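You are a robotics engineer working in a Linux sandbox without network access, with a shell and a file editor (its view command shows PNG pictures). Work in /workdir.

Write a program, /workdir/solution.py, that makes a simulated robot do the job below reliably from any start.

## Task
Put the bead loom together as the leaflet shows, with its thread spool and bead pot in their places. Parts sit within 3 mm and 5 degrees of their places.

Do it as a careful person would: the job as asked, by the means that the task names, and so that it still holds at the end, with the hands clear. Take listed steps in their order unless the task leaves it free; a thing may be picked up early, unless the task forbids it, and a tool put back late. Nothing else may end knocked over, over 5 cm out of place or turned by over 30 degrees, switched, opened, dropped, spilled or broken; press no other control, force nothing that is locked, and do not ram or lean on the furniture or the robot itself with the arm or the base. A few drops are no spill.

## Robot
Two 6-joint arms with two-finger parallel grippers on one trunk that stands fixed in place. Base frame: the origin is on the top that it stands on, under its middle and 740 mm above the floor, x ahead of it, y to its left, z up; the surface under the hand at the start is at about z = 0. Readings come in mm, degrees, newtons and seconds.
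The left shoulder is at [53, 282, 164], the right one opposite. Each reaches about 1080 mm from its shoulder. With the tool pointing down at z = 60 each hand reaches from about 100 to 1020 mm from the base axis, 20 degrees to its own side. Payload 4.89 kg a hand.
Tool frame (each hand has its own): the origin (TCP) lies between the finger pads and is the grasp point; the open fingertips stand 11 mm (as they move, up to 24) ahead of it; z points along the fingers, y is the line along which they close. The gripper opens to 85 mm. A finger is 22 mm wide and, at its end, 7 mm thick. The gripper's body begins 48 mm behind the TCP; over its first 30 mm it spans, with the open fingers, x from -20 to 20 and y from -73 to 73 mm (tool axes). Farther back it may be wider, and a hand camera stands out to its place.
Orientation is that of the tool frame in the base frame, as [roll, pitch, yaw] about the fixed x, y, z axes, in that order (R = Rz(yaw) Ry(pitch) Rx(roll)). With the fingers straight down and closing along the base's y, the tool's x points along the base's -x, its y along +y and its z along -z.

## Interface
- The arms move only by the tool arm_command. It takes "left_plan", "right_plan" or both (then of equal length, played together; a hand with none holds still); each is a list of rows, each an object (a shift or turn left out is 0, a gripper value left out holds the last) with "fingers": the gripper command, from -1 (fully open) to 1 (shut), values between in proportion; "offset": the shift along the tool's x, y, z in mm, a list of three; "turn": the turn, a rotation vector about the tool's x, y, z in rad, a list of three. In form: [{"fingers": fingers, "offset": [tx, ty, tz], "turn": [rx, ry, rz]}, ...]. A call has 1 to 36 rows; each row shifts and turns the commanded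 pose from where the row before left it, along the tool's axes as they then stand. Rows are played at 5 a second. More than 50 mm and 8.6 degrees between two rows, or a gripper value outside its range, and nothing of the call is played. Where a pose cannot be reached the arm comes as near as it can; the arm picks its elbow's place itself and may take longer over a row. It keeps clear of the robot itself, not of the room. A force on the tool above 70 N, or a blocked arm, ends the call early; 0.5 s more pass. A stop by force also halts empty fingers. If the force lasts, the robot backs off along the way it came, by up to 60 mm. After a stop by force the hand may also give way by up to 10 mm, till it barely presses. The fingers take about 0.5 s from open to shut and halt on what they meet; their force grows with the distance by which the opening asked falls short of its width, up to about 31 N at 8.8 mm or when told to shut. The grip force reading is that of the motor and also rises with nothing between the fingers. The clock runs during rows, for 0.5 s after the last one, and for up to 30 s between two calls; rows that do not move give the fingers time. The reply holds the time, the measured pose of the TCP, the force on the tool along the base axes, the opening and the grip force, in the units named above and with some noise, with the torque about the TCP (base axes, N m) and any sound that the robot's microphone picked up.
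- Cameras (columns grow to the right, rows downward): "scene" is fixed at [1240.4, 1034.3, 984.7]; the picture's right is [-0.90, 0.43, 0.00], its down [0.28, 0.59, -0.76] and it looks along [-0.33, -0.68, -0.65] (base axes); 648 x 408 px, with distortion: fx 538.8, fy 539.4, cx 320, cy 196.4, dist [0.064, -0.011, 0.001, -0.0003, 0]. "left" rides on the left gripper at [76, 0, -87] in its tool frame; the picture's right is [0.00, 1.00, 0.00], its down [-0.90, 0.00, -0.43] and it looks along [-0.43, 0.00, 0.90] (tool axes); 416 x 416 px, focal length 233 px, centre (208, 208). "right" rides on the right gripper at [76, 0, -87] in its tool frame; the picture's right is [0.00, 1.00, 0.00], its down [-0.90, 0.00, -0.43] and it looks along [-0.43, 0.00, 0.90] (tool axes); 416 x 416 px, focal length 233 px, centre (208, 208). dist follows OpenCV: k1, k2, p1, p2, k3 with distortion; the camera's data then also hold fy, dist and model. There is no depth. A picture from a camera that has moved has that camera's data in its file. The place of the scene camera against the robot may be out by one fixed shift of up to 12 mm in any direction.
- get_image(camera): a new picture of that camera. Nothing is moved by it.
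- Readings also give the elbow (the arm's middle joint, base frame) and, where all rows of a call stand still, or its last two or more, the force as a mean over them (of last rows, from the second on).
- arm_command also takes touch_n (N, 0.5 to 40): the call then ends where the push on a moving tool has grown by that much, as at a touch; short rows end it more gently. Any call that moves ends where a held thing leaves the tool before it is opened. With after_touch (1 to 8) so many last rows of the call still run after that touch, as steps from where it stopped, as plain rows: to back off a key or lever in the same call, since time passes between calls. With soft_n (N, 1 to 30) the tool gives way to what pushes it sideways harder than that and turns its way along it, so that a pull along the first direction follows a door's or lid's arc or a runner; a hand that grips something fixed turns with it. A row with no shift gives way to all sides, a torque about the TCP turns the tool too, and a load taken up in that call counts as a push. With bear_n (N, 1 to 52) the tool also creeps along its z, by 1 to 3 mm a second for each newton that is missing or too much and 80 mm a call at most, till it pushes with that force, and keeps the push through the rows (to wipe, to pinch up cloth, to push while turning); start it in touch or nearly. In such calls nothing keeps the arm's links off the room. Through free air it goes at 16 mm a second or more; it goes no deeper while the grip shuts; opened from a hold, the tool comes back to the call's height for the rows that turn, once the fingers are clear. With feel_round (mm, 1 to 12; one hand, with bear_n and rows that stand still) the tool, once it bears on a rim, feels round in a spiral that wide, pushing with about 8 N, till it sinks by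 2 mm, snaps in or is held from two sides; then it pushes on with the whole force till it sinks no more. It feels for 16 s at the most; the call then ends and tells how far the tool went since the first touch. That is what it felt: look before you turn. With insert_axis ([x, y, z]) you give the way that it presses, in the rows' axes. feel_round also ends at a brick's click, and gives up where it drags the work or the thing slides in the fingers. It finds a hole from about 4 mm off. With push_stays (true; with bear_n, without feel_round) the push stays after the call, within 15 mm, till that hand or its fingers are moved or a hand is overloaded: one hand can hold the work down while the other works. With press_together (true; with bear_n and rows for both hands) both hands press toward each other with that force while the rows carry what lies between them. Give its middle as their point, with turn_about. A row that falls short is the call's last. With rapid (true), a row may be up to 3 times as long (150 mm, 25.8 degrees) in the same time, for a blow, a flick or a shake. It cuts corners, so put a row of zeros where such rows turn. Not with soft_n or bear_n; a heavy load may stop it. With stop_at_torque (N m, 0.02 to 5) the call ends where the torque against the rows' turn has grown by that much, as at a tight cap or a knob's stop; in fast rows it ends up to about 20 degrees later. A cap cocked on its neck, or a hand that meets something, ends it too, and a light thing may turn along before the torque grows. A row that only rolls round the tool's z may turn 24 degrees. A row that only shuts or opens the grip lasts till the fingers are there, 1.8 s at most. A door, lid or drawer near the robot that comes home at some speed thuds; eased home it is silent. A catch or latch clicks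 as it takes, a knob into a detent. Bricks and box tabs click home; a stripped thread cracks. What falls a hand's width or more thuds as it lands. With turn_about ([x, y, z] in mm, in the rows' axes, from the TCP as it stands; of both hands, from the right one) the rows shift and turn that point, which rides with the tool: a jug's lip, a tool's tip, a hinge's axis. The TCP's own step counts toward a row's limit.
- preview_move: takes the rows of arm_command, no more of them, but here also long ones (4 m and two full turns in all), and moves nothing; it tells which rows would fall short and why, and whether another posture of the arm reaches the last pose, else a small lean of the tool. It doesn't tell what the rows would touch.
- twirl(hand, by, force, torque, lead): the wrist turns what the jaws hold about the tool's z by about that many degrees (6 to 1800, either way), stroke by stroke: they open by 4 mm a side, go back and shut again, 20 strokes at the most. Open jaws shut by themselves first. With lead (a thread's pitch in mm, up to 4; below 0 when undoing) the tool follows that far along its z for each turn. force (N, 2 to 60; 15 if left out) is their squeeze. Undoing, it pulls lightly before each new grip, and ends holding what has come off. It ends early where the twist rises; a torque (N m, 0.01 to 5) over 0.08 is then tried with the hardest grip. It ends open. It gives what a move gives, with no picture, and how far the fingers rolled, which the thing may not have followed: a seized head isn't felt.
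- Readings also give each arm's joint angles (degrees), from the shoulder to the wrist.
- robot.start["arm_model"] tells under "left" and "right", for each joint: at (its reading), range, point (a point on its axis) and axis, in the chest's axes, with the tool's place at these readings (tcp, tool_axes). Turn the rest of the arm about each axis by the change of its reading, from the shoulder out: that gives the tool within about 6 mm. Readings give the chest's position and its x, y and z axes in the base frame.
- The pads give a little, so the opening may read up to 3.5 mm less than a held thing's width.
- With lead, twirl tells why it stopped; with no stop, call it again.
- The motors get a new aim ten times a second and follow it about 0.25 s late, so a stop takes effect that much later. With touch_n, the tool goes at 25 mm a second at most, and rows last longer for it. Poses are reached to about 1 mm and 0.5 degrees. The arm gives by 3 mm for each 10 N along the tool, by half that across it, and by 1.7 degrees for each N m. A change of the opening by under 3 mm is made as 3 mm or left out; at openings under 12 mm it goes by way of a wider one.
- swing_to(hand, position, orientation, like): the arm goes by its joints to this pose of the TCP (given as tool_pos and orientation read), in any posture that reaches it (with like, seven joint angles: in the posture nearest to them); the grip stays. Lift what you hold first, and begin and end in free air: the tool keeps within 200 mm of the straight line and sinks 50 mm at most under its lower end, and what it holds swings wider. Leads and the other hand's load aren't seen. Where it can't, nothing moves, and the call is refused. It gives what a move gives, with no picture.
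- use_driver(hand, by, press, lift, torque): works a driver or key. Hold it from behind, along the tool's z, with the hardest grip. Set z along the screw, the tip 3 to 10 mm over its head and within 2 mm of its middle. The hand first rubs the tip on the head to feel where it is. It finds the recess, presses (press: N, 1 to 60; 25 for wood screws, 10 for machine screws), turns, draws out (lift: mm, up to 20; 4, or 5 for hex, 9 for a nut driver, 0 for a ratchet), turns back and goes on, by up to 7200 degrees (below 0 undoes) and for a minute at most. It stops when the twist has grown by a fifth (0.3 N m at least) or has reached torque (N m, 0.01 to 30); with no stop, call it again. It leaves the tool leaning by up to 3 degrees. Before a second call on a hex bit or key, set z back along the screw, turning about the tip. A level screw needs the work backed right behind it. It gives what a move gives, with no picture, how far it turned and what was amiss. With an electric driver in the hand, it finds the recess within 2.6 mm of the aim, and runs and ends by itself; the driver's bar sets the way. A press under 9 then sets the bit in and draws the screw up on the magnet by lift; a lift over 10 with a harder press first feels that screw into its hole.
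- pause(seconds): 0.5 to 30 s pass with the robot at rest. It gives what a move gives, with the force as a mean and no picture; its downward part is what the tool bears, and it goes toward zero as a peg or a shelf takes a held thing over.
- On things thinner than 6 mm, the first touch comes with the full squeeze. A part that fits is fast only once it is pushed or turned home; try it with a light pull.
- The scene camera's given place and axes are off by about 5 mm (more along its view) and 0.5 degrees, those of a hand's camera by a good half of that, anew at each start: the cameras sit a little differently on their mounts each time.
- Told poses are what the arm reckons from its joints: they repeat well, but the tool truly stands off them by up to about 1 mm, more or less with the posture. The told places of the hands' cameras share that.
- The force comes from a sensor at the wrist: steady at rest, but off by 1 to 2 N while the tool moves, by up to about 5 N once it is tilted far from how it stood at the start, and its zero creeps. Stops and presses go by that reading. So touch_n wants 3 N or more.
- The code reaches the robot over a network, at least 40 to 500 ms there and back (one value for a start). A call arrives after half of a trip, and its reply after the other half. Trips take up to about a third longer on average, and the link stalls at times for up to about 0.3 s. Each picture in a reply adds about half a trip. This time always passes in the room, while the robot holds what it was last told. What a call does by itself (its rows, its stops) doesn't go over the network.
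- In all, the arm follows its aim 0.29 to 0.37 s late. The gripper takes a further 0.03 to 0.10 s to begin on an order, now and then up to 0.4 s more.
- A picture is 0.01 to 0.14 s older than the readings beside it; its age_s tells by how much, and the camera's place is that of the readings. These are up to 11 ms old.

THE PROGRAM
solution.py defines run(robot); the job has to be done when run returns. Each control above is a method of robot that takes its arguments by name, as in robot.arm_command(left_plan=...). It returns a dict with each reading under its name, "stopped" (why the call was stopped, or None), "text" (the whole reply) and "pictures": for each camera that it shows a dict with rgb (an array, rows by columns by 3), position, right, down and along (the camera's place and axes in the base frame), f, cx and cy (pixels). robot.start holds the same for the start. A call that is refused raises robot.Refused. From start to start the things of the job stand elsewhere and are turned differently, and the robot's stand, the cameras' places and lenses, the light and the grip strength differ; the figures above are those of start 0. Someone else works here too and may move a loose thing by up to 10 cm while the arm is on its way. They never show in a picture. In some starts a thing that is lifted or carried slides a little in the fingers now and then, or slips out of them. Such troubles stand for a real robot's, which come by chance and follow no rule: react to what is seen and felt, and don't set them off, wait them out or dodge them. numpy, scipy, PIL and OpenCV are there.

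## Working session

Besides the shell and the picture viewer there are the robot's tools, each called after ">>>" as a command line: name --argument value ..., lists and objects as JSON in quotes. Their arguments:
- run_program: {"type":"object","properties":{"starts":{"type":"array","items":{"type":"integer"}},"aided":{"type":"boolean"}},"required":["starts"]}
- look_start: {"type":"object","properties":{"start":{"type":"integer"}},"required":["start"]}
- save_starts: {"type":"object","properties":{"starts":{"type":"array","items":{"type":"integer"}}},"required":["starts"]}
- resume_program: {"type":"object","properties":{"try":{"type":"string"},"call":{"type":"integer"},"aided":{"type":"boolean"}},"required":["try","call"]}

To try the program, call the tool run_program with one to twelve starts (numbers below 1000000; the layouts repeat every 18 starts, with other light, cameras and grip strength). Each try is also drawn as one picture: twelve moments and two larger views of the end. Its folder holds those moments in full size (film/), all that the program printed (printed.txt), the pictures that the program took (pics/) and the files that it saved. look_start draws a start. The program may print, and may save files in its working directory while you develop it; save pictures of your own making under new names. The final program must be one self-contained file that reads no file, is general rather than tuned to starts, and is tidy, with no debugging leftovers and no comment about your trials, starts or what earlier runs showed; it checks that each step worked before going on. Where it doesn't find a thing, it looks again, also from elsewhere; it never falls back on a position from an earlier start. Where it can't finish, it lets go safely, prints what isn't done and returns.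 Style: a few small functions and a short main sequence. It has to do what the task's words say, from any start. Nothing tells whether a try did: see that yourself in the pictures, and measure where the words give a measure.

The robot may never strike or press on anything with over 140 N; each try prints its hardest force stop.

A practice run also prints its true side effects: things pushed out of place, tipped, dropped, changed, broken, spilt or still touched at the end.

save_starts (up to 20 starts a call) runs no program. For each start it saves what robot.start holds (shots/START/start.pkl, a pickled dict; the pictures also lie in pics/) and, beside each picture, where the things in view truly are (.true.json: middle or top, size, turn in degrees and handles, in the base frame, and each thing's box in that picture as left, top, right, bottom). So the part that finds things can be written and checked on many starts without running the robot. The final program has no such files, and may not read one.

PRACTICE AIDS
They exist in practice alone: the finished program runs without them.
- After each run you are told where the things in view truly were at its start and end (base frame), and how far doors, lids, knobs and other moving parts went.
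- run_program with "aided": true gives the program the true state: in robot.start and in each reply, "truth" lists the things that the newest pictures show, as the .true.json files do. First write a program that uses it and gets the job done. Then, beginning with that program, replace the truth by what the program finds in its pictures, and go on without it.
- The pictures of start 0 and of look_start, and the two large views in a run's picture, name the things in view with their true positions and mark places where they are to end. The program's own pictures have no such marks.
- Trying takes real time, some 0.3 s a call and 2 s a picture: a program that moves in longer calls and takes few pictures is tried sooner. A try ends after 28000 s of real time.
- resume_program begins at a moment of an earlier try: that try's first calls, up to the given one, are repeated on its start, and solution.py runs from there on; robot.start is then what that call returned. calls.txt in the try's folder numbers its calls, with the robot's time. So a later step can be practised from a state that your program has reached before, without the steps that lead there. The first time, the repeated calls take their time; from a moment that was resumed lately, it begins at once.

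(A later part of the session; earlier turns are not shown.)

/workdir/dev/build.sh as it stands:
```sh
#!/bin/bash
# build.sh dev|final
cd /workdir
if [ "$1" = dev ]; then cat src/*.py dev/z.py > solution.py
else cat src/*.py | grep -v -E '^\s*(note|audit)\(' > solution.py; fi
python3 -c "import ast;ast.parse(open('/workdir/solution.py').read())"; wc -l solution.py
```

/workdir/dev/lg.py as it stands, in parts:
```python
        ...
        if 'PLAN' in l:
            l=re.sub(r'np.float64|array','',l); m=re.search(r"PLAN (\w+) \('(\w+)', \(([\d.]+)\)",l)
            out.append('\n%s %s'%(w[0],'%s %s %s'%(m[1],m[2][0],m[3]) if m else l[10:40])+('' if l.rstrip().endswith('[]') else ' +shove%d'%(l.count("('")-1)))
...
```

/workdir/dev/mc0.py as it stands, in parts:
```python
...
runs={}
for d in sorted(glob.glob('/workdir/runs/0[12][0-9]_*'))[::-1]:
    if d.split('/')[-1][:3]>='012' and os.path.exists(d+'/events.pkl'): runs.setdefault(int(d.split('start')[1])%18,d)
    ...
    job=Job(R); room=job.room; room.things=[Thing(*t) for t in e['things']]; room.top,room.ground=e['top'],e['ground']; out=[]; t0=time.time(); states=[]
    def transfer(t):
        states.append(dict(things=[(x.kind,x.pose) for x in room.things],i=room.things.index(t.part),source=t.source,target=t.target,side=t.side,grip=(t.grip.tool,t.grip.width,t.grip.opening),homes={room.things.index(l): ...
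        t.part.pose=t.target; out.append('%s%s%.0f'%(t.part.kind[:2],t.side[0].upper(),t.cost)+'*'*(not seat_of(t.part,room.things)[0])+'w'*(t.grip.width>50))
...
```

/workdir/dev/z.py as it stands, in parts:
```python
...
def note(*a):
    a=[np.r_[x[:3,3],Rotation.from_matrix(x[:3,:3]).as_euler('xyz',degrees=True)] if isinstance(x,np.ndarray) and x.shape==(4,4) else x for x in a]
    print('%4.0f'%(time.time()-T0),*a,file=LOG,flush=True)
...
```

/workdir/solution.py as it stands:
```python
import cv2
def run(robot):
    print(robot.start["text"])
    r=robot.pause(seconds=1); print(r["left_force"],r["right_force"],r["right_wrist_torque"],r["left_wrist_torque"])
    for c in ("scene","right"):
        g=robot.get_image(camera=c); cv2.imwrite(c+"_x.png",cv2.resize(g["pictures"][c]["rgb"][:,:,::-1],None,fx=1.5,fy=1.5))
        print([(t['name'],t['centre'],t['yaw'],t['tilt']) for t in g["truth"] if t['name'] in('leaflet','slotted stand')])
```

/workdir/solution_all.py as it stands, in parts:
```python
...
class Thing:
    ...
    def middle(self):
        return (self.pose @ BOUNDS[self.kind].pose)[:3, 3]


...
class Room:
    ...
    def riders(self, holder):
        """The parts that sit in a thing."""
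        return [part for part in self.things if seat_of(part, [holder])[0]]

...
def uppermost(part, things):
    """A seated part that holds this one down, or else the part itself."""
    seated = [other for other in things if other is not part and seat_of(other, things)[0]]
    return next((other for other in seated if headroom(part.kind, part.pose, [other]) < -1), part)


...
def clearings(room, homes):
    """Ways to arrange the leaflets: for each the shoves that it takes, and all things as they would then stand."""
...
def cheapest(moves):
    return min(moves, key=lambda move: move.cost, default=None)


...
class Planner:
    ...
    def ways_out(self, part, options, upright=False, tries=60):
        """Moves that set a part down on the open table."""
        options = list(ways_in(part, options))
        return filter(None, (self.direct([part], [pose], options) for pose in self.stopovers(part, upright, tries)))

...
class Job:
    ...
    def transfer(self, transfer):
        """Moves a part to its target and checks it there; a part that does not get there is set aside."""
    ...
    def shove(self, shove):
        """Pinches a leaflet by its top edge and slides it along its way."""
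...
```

```bash
cd /workdir && cat > dev/undo.py <<'EOF'

_assemble=Job.assemble; TODO=['bar','roller','spool','pot','plate']
def assemble(self):
    if not TODO: return _assemble(self)
    kind=TODO[0]; seated=[p for p in self.room.riders(self.room.all('base')[0]) if p.kind==kind]
    if len(seated)<STOCK[kind]: TODO.pop(0); return True
    part=min(seated,key=lambda p:p.middle[0]+p.middle[1]); first=uppermost(part,self.room.things)
    move=cheapest(islice(self.planner.ways_out(first,clearings(self.room,self.homes),True,300),8))
    note('==== PLAN OUT',kind,first.kind,move and (move.cost,move.transfer.side,len(move.shoves)))
    if not move: TODO.pop(0)
    elif move.shoves: self.shove(move.shoves[0])
    else: self.transfer(move.transfer)
    return True
Job.assemble=assemble
EOF
dev/build.sh dev; cat dev/undo.py >> solution.py; tail -1 runs/028_start216/calls.txt; cat /tmp/m6_3.txt | tail -n +9
```

```text
1935 solution.py
305 803.1 s arm_command
165 6 8 roller [858.   5.  31.] -plL3*w! roL2* plL3w roL1 OK 164s
168 6 10 bar [778.  24.   6.] FAIL 15s
201 8 2 plate [ 950. -145.   30.] plR0*! plR10*w plR2 plR6 OK 17s
```

>>> resume_program --try "028_start216" --call 305 --aided true

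```text
start 216: the program ran to its end; ended at 1173 s after 122 calls; force stops 0; side effects: none; picture: runs/032_start216/film.png
truly, at the start (base frame, mm): loom base middle [843.0, -49.0, 26.0], turned 89.0 degrees; notched side plate middle [826.0, -400.0, 46.0], turned 17.0 degrees; notched side plate middle [813.0, -357.0, 46.0], turned 17.0 degrees; notched side plate middle [799.0, -313.0, 46.0], turned 17.0 degrees; notched side plate middle [785.0, -269.0, 46.0], turned 17.0 degrees; wooden roller middle [971.0, 188.0, 17.0], turned 125.0 degrees; steel warp bar middle [958.0, 419.0, 6.0], turned -43.0 degrees; wooden roller middle [739.0, -46.0, 11.0], turned -175.0 degrees; steel warp bar middle [790.0, 210.0, 6.0], turned -104.0 degrees; purple thread spool middle [999.0, -105.0, 19.0], turned -143.0 degrees; orange bead pot middle [710.0, 85.0, 18.0], turned 65.0 degrees; leaflet middle [554.0, 185.0, 133.0], turned -90.0 degrees; jump ring wire spool middle [400.0, -770.0, 75.0], turned -180.0 degrees; blue gemstone middle [308.0, 167.0, 13.0], turned -90.0 degrees; green gemstone middle [308.0, 274.0, 12.0], turned -90.0 degrees; red gemstone middle [250.0, 222.0, 14.0], turned -90.0 degrees
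truly, at the end (base frame, mm): loom base middle [843.0, -49.0, 26.0], turned 89.0 degrees; notched side plate middle [882.0, -162.0, 49.0], turned -91.0 degrees; notched side plate middle [798.0, -160.0, 49.0], turned -91.0 degrees; notched side plate middle [803.0, 64.0, 49.0], turned 89.0 degrees; notched side plate middle [887.0, 62.0, 49.0], turned 89.0 degrees; wooden roller middle [846.0, 78.0, 56.0], turned 89.0 degrees; steel warp bar middle [841.0, -144.0, 83.0], turned -92.0 degrees; wooden roller middle [840.0, -175.0, 56.0], turned 89.0 degrees; steel warp bar middle [845.0, 46.0, 83.0], turned -91.0 degrees; purple thread spool middle [842.0, -85.0, 39.0], turned 115.0 degrees; orange bead pot middle [844.0, -13.0, 30.0], turned -46.0 degrees; jump ring wire spool middle [400.0, -770.0, 75.0], turned -180.0 degrees
Not done: 1 x spool not in place; 1 x pot not in place
```

```bash
cd /workdir && sed -E 's/np.float64|array//g; s/ +/ /g' runs/032_start216/log.txt | grep -v shot | cut -c1-330 | head -60
```

```text
 265 left 804.4 2 {} [399. 558.6 450.6] 0.0 [-0.3, -0.5, 0.4] 
 265 left 807.2 10 {} [449.3 259.9 450.1] 0.0 [-0.3, -0.4, 0.4] 
 267 left 810.2 9 {} [479.8 520.1 430.1] 0.0 [0.0, -1.0, 0.8] 
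 268 left 813.4 10 {} [719.1 560.8 308.9] 0.0 [-0.1, -0.5, 0.8] 
 269 left 817.0 12 {} [820.1 560.4 310.3] 0.0 [-0.3, -0.3, 1.3] 
 271 left 820.5 12 {} [820.2 199.4 308.9] 0.0 [0.0, 0.2, 0.8] 
 272 left 824.1 12 {} [719.5 30.8 310. ] 0.0 [0.0, -0.2, 0.3] 
 274 left 829.5 21 {} [819.9 300.1 310.3] 0.0 [-0.9, -0.5, -0.7] 
 277 left 834.4 17 {} [400. 560.5 450.2] 0.0 [0.6, -0.5, 0.6] 
 277 right 835.6 2 {} [ 400.2 -560.5 449.2] 0.0 [0.2, -0.3, 1.3] 
 278 right 838.5 10 {} [ 448.8 -259.8 450.9] 0.0 [-0.1, 0.8, 0.3] 
 279 right 841.4 9 {} [ 481.6 -520. 429.3] 0.0 [0.9, 0.3, 1.0] 
 280 right 844.6 10 {} [ 720.1 -559.9 310.6] 0.0 [0.3, -0.5, 0.1] 
 281 right 848.2 12 {} [ 819.4 -559.9 309.9] 0.0 [1.2, -0.5, 1.5] 
 283 right 851.7 12 {} [ 819.4 -199.7 309.9] 0.0 [0.9, -1.1, 0.3] 
 284 right 855.3 12 {} [720.6 -29.2 311.3] 0.0 [0.2, -0.1, 0.7] 
 286 right 860.8 21 {} [ 820.4 -300. 310.1] 0.0 [-0.2, 2.0, 0.0] 
 293 fit base [845.8 -54.8 26. ] 0.57 [0.1]
 293 fit base [847.3 -46.7 26. ] 0.56 [0.1]
 293 fit base [845.8 -55. 26. ] 0.57 [0.1]
 294 fit base [847.5 -46.8 26. ] 0.54 [0.1]
 294 fit base [846.3 -77.8 26. ] 0.38 [0.1]
 294 fit base [847. -42.5 26. ] 0.51 [0.1]
 294 find base 0.63 [845.8 -55. 0. 0. 0. 88.6]
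 304 fit leaflet [557.3 184.7 124.1] 0.81 [0.2]
 304 fit leaflet [ 549.6 -270.8 124.1] 0.78 [0.2]
 304 fit leaflet [549.5 43.5 124.1] 0.14 [0.2]
 304 fit leaflet [549.5 2.9 124.1] 0.17 [0.2]
 305 fit leaflet [558.4 154.4 124.1] 0.41 [0.1]
 305 fit leaflet [558.3 181.6 124.1] 0.57 [0.1]
 305 fit leaflet [ 550.7 -271.9 124.1] 0.55 [-0.2]
 305 fit leaflet [550.3 41.8 124.1] 0.15 [0.]
 305 fit leaflet [549.7 2.1 124.1] 0.16 [0.]
 306 fit leaflet [557.8 160.4 124.1] 0.41 [0.1]
 306 find leaflet 0.9 [557.9 184.7 0. 0. 0. -89.5]
 315 fit leaflet [ 550.3 -270.8 124.1] 0.86 [0.2]
 315 fit leaflet [ 543.3 -221.3 124.1] 0.64 [0.1]
 315 fit leaflet [546.9 -58.8 124.1] 0.15 [-0.]
 315 fit leaflet [548. 25. 124.1] 0.17 [0.1]
 315 fit leaflet [ 550.9 -272.5 124.1] 0.59 [-0.2]
 315 fit leaflet [ 542.2 -212.8 124.1] 0.47 [-0.1]
 316 fit leaflet [535. -59.6 124.1] 0.13 [-0.2]
 316 fit leaflet [547.6 29.4 124.1] 0.18 [-0.2]
 316 find leaflet 0.95 [ 549.7 -270.9 0. 0. 0. 98.2]
 320 fit rest [927.3 229.6 12. ] 0.85 [0.3]
 320 fit rest [927.4 229.4 12. ] 0.95 [0.3]
 321 fit rest [927.4 229.4 12. ] 0.95 [0.3]
 321 fit rest [927.3 229.6 12. ] 0.85 [0.3]
 321 find rest 1.11 [927.4 229.4 0. 0. 0. 93.5]
 324 fit stand [552. -55.7 7.5] 0.08 [0.1]
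 324 fit stand [ 561.4 -136.4 7.5] 0.12 [-0.1]
 325 fit stand [553.6 -61.2 7.5] 0.13 [-0.1]
 325 fit stand [550.4 9.2 7.5] 0.06 [0.]
 325 fit stand [573.8 20.8 7.5] 0.04 [0.]
 326 fit stand [555.1 -57.7 7.5] 0.08 [-0.]
 326 fit stand [ 561.8 -136.4 7.5] 0.14 [-0.2]
 326 fit stand [555.3 -63.8 7.5] 0.09 [-0.]
 327 fit stand [551.5 9.7 7.5] 0.08 [0.]
 327 fit stand [568.3 15.3 7.5] 0.04 [0.]
 328 fit stand [556. -42.2 7.5] 0.07 [-0.]
```

```bash
cd /workdir && cat > dev/undo.py <<'EOF'

_assemble=Job.assemble; TODO=['bar','roller','spool','pot','plate']; ON=[]
def assemble(self):
    if not ON and _assemble(self): return True
    ON.append(1)
    if not TODO: return _assemble(self)
    kind=TODO[0]; seated=[p for p in self.room.riders(self.room.all('base')[0]) if p.kind==kind]
    if len(seated)<STOCK[kind]: TODO.pop(0); return True
    part=min(seated,key=lambda p:p.middle[0]+p.middle[1]); first=uppermost(part,self.room.things)
    move=cheapest(islice(self.planner.ways_out(first,clearings(self.room,self.homes),True,300),8))
    note('==== PLAN OUT',kind,first.kind,move and (move.cost,move.transfer.side,len(move.shoves)))
    if not move: TODO.pop(0)
    elif move.shoves: self.shove(move.shoves[0])
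    else: self.transfer(move.transfer)
    return True
Job.assemble=assemble
EOF
dev/build.sh dev; cat dev/undo.py >> solution.py; cat /tmp/m6_3.txt | tail -n +12
```

```text
1935 solution.py
229 9 3 plate [864. -31.  26.] -plR0*! plR4*w plR0 [l] [l] plR9*w plL0 OK 40s
248 10 2 plate [ 893. -284.   43.] plR3*w! plR2* [l] [l] plR2 plR5 OK 25s
347 14 2 plate [1011.   57.   37.] -plL1*! plL15*w plL0 [l] plL9*w [l] plL1 [l] plR2 OK 61s
400 16 4 spool [977. -90.  16.] -plR0*! spR2* plR0 spR6 OK 15s
421 17 3 plate [1021.   26.   18.] FAIL 5s
```

>>> run_program --starts '[216,211,217]' --aided true

```text
start 216: the program ran to its end; ended at 1324 s after 523 calls; force stops 0; side effects: none; picture: runs/033_start216/film.png
truly, at the start (base frame, mm): loom base middle [843.0, -49.0, 26.0], turned 89.0 degrees; notched side plate middle [826.0, -400.0, 46.0], turned 17.0 degrees; notched side plate middle [813.0, -357.0, 46.0], turned 17.0 degrees; notched side plate middle [799.0, -313.0, 46.0], turned 17.0 degrees; notched side plate middle [785.0, -269.0, 46.0], turned 17.0 degrees; wooden roller middle [971.0, 188.0, 17.0], turned 125.0 degrees; steel warp bar middle [958.0, 419.0, 6.0], turned -43.0 degrees; wooden roller middle [739.0, -46.0, 11.0], turned -175.0 degrees; steel warp bar middle [790.0, 210.0, 6.0], turned -104.0 degrees; purple thread spool middle [999.0, -105.0, 19.0], turned -143.0 degrees; orange bead pot middle [710.0, 85.0, 18.0], turned 65.0 degrees; leaflet middle [554.0, 185.0, 133.0], turned -90.0 degrees; jump ring wire spool middle [400.0, -770.0, 75.0], turned -180.0 degrees; blue gemstone middle [308.0, 167.0, 13.0], turned -90.0 degrees; green gemstone middle [308.0, 274.0, 12.0], turned -90.0 degrees; red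 gemstone middle [250.0, 222.0, 14.0], turned -90.0 degrees
truly, at the end (base frame, mm): loom base middle [843.0, -47.0, 26.0], turned 88.0 degrees; notched side plate middle [881.0, -161.0, 49.0], turned -92.0 degrees; notched side plate middle [797.0, -158.0, 49.0], turned -92.0 degrees; notched side plate middle [804.0, 66.0, 49.0], turned 88.0 degrees; notched side plate middle [889.0, 63.0, 49.0], turned 88.0 degrees; wooden roller middle [848.0, 79.0, 56.0], turned 88.0 degrees; steel warp bar middle [840.0, -143.0, 83.0], turned -92.0 degrees; wooden roller middle [839.0, -174.0, 56.0], turned 88.0 degrees; steel warp bar middle [846.0, 48.0, 83.0], turned -92.0 degrees; purple thread spool middle [841.0, -84.0, 39.0], turned -1.0 degrees; orange bead pot middle [844.0, -11.0, 30.0], turned -78.0 degrees; jump ring wire spool middle [400.0, -770.0, 75.0], turned -180.0 degrees
The loom is put together.

start 211: the program ran to its end; ended at 1245 s after 541 calls; force stops 0; side effects: none; picture: runs/033_start211/film.png
truly, at the start (base frame, mm): loom base middle [857.0, -93.0, 26.0], turned 2.0 degrees; notched side plate middle [817.0, -387.0, 46.0], turned -20.0 degrees; notched side plate middle [833.0, -343.0, 46.0], turned -20.0 degrees; notched side plate middle [849.0, -300.0, 46.0], turned -20.0 degrees; notched side plate middle [865.0, -257.0, 46.0], turned -20.0 degrees; wooden roller middle [950.0, 395.0, 17.0], turned 14.0 degrees; steel warp bar middle [721.0, 334.0, 6.0], turned 139.0 degrees; wooden roller middle [722.0, 176.0, 11.0], turned -10.0 degrees; steel warp bar middle [820.0, 201.0, 6.0], turned 157.0 degrees; purple thread spool middle [982.0, -246.0, 19.0], turned -160.0 degrees; orange bead pot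 middle [923.0, 51.0, 18.0], turned 147.0 degrees; leaflet middle [554.0, 235.0, 133.0], turned -90.0 degrees; leaflet middle [520.0, -215.0, 133.0], turned 90.0 degrees; slotted stand middle [841.0, -322.0, 8.0], turned 70.0 degrees; roller rest middle [973.0, 311.0, 12.0], turned 87.0 degrees; green gemstone middle [308.0, 324.0, 12.0], turned -90.0 degrees
truly, at the end (base frame, mm): loom base middle [857.0, -92.0, 26.0], turned 2.0 degrees; notched side plate middle [746.0, -138.0, 49.0], turned -178.0 degrees; notched side plate middle [744.0, -54.0, 49.0], turned -178.0 degrees; notched side plate middle [970.0, -131.0, 49.0], turned 2.0 degrees; notched side plate middle [968.0, -47.0, 49.0], turned 2.0 degrees; wooden roller middle [983.0, -90.0, 56.0], turned -178.0 degrees; steel warp bar middle [762.0, -95.0, 83.0], turned 2.0 degrees; wooden roller middle [732.0, -97.0, 56.0], turned -178.0 degrees; steel warp bar middle [952.0, -89.0, 83.0], turned -178.0 degrees; purple thread spool middle [821.0, -93.0, 39.0], turned 109.0 degrees; orange bead pot middle [892.0, -92.0, 30.0], turned -88.0 degrees; jump ring wire spool middle [400.0, -720.0, 75.0], turned 180.0 degrees
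Setback: the spool is not where it should be.
The loom is put together.

start 217: the program ran to its end; ended at 1350 s after 535 calls; force stops 0; side effects: none; picture: runs/033_start217/film.png
truly, at the start (base frame, mm): loom base middle [772.0, 48.0, 26.0], turned -92.0 degrees; notched side plate middle [857.0, -290.0, 46.0], turned -11.0 degrees; notched side plate middle [866.0, -245.0, 46.0], turned -11.0 degrees; notched side plate middle [874.0, -200.0, 46.0], turned -11.0 degrees; notched side plate middle [883.0, -154.0, 46.0], turned -11.0 degrees; wooden roller middle [1028.0, 185.0, 11.0], turned 165.0 degrees; steel warp bar middle [915.0, 81.0, 6.0], turned 176.0 degrees; wooden roller middle [924.0, 238.0, 22.0], turned 89.0 degrees; steel warp bar middle [919.0, 380.0, 8.0], turned 46.0 degrees; purple thread spool middle [768.0, -259.0, 19.0], turned -132.0 degrees; orange bead pot middle [722.0, 256.0, 18.0], turned -24.0 degrees; leaflet middle [554.0, 185.0, 133.0], turned -90.0 degrees; leaflet middle [572.0, -303.0, 133.0], turned 85.0 degrees; green gemstone middle [308.0, 274.0, 12.0], turned -90.0 degrees; green gemstone middle [250.0, 277.0, 12.0], turned -90.0 degrees; large stone tray middle [250.0, 222.0, 6.0], turned -90.0 degrees
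truly, at the end (base frame, mm): loom base middle [772.0, 48.0, 26.0], turned -92.0 degrees; notched side plate middle [810.0, -65.0, 49.0], turned -92.0 degrees; notched side plate middle [726.0, -62.0, 49.0], turned -92.0 degrees; notched side plate middle [733.0, 162.0, 49.0], turned 88.0 degrees; notched side plate middle [817.0, 159.0, 49.0], turned 88.0 degrees; wooden roller middle [769.0, -77.0, 56.0], turned 88.0 degrees; steel warp bar middle [769.0, -47.0, 83.0], turned -92.0 degrees; wooden roller middle [775.0, 175.0, 56.0], turned 88.0 degrees; steel warp bar middle [775.0, 144.0, 83.0], turned 88.0 degrees; purple thread spool middle [773.0, 84.0, 39.0], turned -40.0 degrees; orange bead pot middle [770.0, 12.0, 30.0], turned 139.0 degrees; jump ring wire spool middle [400.0, -770.0, 75.0], turned 180.0 degrees
The loom is put together.
```

```bash
cd /workdir && for d in runs/033_*; do grep -E "PLAN OUT|SETBACK" $d/log.txt | sed -E 's/np.float64|array//g; s/ +/ /g' | cut -c1-70 | tr '\n' ';'; echo; done; export OMP_NUM_THREADS=1; (python3 dev/mc0.py 'lay<9' > /tmp/r0a.txt 2>&1 &); python3 dev/mc0.py 'lay>=9' > /tmp/r0b.txt 2>&1; sleep 20; cat /tmp/r0a.txt /tmp/r0b.txt
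```

```text
 382 ==== PLAN OUT bar bar ((3.732350051156029), 'right', 0); 412 ==== PLAN OUT roller roller ((1.274948172121746), 'left', 0); 437 ==== PLAN OUT spool spool ((3.997954831435067e-14), 'right', 0); 460 ==== PLAN OUT pot pot ((0.25510204081636645), 'right', 0); 482 ==== PLAN OUT plate plate ((4.648784687715193e-14), 'right', 0); 525 SETBACK the spool is not where it should be;
 414 ==== PLAN OUT bar bar ((3.73235005115603), 'right', 0); 446 ==== PLAN OUT roller roller ((1.2749481721217488), 'right', 0); 468 ==== PLAN OUT spool spool ((4.462833300206587e-14), 'right', 0); 492 ==== PLAN OUT pot pot ((0.255102040816372), 'left', 0); 514 ==== PLAN OUT plate plate ((5.113663156486713e-14), 'right', 0);
 402 ==== PLAN OUT bar bar ((3.732350051156031), 'right', 0); 440 ==== PLAN OUT roller roller ((1.560040175074655), 'left', 0); 467 ==== PLAN OUT spool spool ((4.09093052518937e-14), 'right', 0); 494 ==== PLAN OUT pot pot ((4.462833300206587e-14), 'left', 0); 519 ==== PLAN OUT plate plate ((4.648784687715193e-14), 'left', 0);
Still running in the background as job /tmp/bash_jobs.1000/5ed40ebaa6bc (pid 22280).
```

```bash
cd /workdir && sleep 30; cat /tmp/r0a.txt /tmp/r0b.txt; dev/build.sh final; awk 'length>120' solution.py | wc -l; grep -n -E "note\(|audit|truth" solution.py; sed -n '/choosing the next move/,/--- moving/p' solution.py; python3 - <<'EOF'
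import ast,re,collections
src=open('/workdir/solution.py').read(); t=ast.parse(src)
names=[n.name for n in ast.walk(t) if isinstance(n,(ast.FunctionDef,ast.ClassDef))]+[x.id for n in t.body if isinstance(n,ast.Assign) for tt in n.targets for x in ast.walk(tt) if isinstance(x,ast.Name)]+[a.asname or a.name for n in t.body if isinstance(n,(ast.Import,ast.ImportFrom)) for a in n.names]
print('unused',[n for n in names if len(re.findall(r'\b'+n+r'\b',src))<2])
print('dups',[k for k,v in collections.Counter(n.name for n in t.body if isinstance(n,(ast.FunctionDef,ast.ClassDef))).items() if v>1])
EOF
```

```text
0 plR0 plR0 plR1 [r] plR4w spR2 poR2 roR2 [l] roL12 baL4 baL9 [l] [r]  59s
1 plR0 plR0 plR2 [r] plR1 spR0 poL2 [l] roL1 roL9 baL4 baL5 [l] [r]  50s
2 plR0 [r] plR2 plR4w [l] plR5w spR0 poL0 roL1 roL9 baL4 baL6 [l] [r]  55s
3 plR0 plR0 plR1 [r] plR2 spR0 poR1 roL3 roR6 baL4 [l] baL5 [l] [r]  60s
4 plR0 plR3 plR3w [l] [l] plR5w spR1 poR0 roL2 [l] roL3 baL4 baL5 [r] [l]  69s
5 plR0 plR1 plR3w [l] [l] plR5w spL0 poL0 [l] roL1 roL5 baL4 baL8 [l]  57s
6 plR0 plR0 plR0 [r] plR2 spR0 poR2 roR7 [l] roL17 baL4 [l] baL8 [r]  53s
7 plR0 plR0 plR0 plR4 spR0 poR0 [l] roL1 roL7 baL5 baL7 [l]  45s
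8 plR0 plR0 [l] [l] plR3 plR5 spR1 poL2 roL1 [r] roL6 baL4 baL6 [r] [l]  59s
9 plR0 plR1 plR2 [r] plR6w spR0 poR2 roL2 [l] roL5 baL4 baL4 [l] [r]  53s
10 plR0 plR0 plR8 [l] [l] plR3 spR1 poR0 roL4 [r] roL3 baL3 [l] baL8 [r]  77s
11 plR0 plR0 plR1 plR2 [r] spR1 poR0 roL3 [l] roL6 [l] baL4 [l] baR18 [l] [r]  85s
12 plR0 plR0 plR3 [r] plR4 spR0 poL2 roL1 [l] roL3 baL4 baL4 [l] [r]  50s
13 plR0 plR0 plR1 plR4 spR2 [l] poL1 roL1 roL16 baL4 baL6 [l]  47s
14 plL1* plL15*w plL4*w plL4*w plR4*w plR4*w plR4*w plR4*w plR4*w plR4*w plR4*w plR4*w plR4*w plR4*w plR4*w plR4*w plR4*w plR4*w plR4*w plR4*w plR4*w plR4*w plR4*w plR4*w plR4*w plR4*w plR4*w plR4*w plR4*w plR4*w ['3 x plate not in place', '1 x spool not in place', '1 x pot not in place', '2 x roller not in place', '2 x bar not in place'] 120s
15 plR0 plR0 plR2 plR4 spR0 [l] poL0 roL4 roL15 baL5 [l] baL6  51s
16 plR0 plR1 plR1 [l] [l] plR1 spR1 [r] poL1 roL1 roL2 baL4 baL4 [r] [l]  43s
17 plR1 [r] plR4w plR5w [l] plL6w spR1 poR1 roL2 roR2 baL4 baL9 [l] [r]  58s
1875 solution.py
0
# ---------------------------------------------------------------- choosing the next move

@dataclass
class Move:
    """A transfer, the shoves that have to come before it, and what it costs with all that must follow."""
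    transfer: Transfer
    shoves: list
    cost: float


def cheapest(moves):
    return min(moves, key=lambda move: move.cost, default=None)


def changed(options, gone, added=()):
    """The same clearings without some things and with others."""
    return [(shoves, [thing for thing in things if thing not in gone] + list(added)) for shoves, things in options]


def ways_in(part, options):
    """The clearings in which a hand can take a part."""
    return (option for option in options if can_take(part, option[1]))


def blockers(part, things, options):
    """The fewest other parts that have to go before a hand can take a part; none if that would not help."""
    gone = [other for other in things if other.kind in PLACES and other is not part]
    if not any(ways_in(part, changed(options, gone))):
        return []
    for other in sorted(gone, key=lambda other: -np.linalg.norm(other.middle - part.middle)):
        fewer = [each for each in gone if each is not other]
        if any(ways_in(part, changed(options, fewer))):
            gone = fewer
    return gone


class Planner:
    """Chooses moves. The options that it weighs are clearings of the leaflets."""

    def __init__(self, room):
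        self.room, self.chance = room, np.random.default_rng(0)
        self.failed = []           # transfers that did not work out
        self.hemmed_in = None      # a part for which others have to make way

    def direct(self, parts, targets, options):
        """The cheapest move of one of the parts to one of the targets, or None."""
        best = None
        for (shoves, things), part in product(options, parts):
            extra = SHOVE_COST * len(shoves)
            transfer = plan_transfer(part, targets, things, self.failed, (best.cost if best else 30) - extra)
            if transfer:
                best = Move(transfer, shoves, transfer.cost + extra)
        return best

    def stopovers(self, part, upright, count):
        """Poses in which a part could be set down on the table, at random."""
        room, attitudes = self.room, ATTITUDES[part.kind][:1 if upright else None]
        free = room.top if room.ground is None else room.top & room.ground
        clearance = np.minimum(ground_clearance(room.besides(part)), ndimage.distance_transform_edt(free) * CELL)
        spots = CELLS[(clearance > BOUNDS[part.kind].half.max() + 25) & (np.abs(CELLS[..., 0] - 780) < 130)]
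        for spot in self.chance.permutation(spots)[:count]:
            yield shift(*spot) @ turn("z", self.chance.uniform(0, 360)) @ self.chance.choice(attitudes)

    def ways_out(self, part, options, upright=False, tries=60):
        """Moves that set a part down on the open table."""
        options = list(ways_in(part, options))
        return filter(None, (self.direct([part], [pose], options) for pose in self.stopovers(part, upright, tries)))

    def detours(self, part, seats, options, stops):
        """Moves that set a part down where other grips get it to a seat, with so many stops in all."""
        for move in self.ways_out(part, options):
            later = Thing(part.kind, move.transfer.target)
            then = changed(options, [part], [later])
            if stops > 1:
                onward = next(self.detours(later, seats, then, stops - 1), None)
            else:
                onward = self.direct([later], seats, then)
            if onward:
                yield replace(move, cost=move.cost + onward.cost)

    def rescue(self, part, options):
        """The next move in getting a hemmed-in part out into the open: that of a part in its way, or its own."""
        things = self.room.things
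        firsts = [uppermost(other, things) for other in blockers(part, things, options)] or [part]
        moves = [cheapest(islice(self.ways_out(first, options, first is not part, 300), 8)) for first in firsts]
        return cheapest(moves) if all(moves) else None

    def choices(self, parts, seats, options):
        """The best move of each sort towards seating one of the parts, or None; the sort to prefer comes first.

        Stray parts go before those in the stand, as each part that is seated leaves less room to get at them.
        """
        if self.hemmed_in in self.room.things:
            yield self.rescue(self.hemmed_in, options)
        racked = [part for part in parts if seat_of(part, self.room.things)[0]]
        for group in ([part for part in parts if part not in racked], racked):
            yield self.direct(group, seats, options)
            for stops in (1, 2):
                yield cheapest(move for part in group for move in islice(self.detours(part, seats, options, stops), 5))
            for part in group:
                if not any(self.ways_out(part, options)):
                    self.hemmed_in = part
                    yield self.rescue(part, options)


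# ---------------------------------------------------------------- moving
unused ['run']
dups []
```

```bash
cd /workdir && export OMP_NUM_THREADS=1; sed -i "s/^    def transfer(t):/    def transfer(t):\n        if t.part is job.planner.hemmed_in: job.planner.hemmed_in=None/" dev/mc0.py; python3 dev/mc0.py 'lay==14' & (sed "s/0\[12\]\[0-9\]_/0[12][0-8]_/" dev/mc0.py > dev/mc0b.py; python3 dev/mc0b.py 'lay==14'); wait; cp solution.py /tmp/final_034.py; rm -rf /tmp/src_034; cp -r src /tmp/src_034
```

```text
14 plR0 [l] plL3 plL5 [l] plR4w spR1 poL0 roL1 [r] roL2 baL4 baL4 [r] [l]  62s
14 plL1* plL15*w plL0 plL5*w [l] plR9w plR0* plL2 spR1 poL0 roL1 roL5 baL4 baL5 [l]  65s
```

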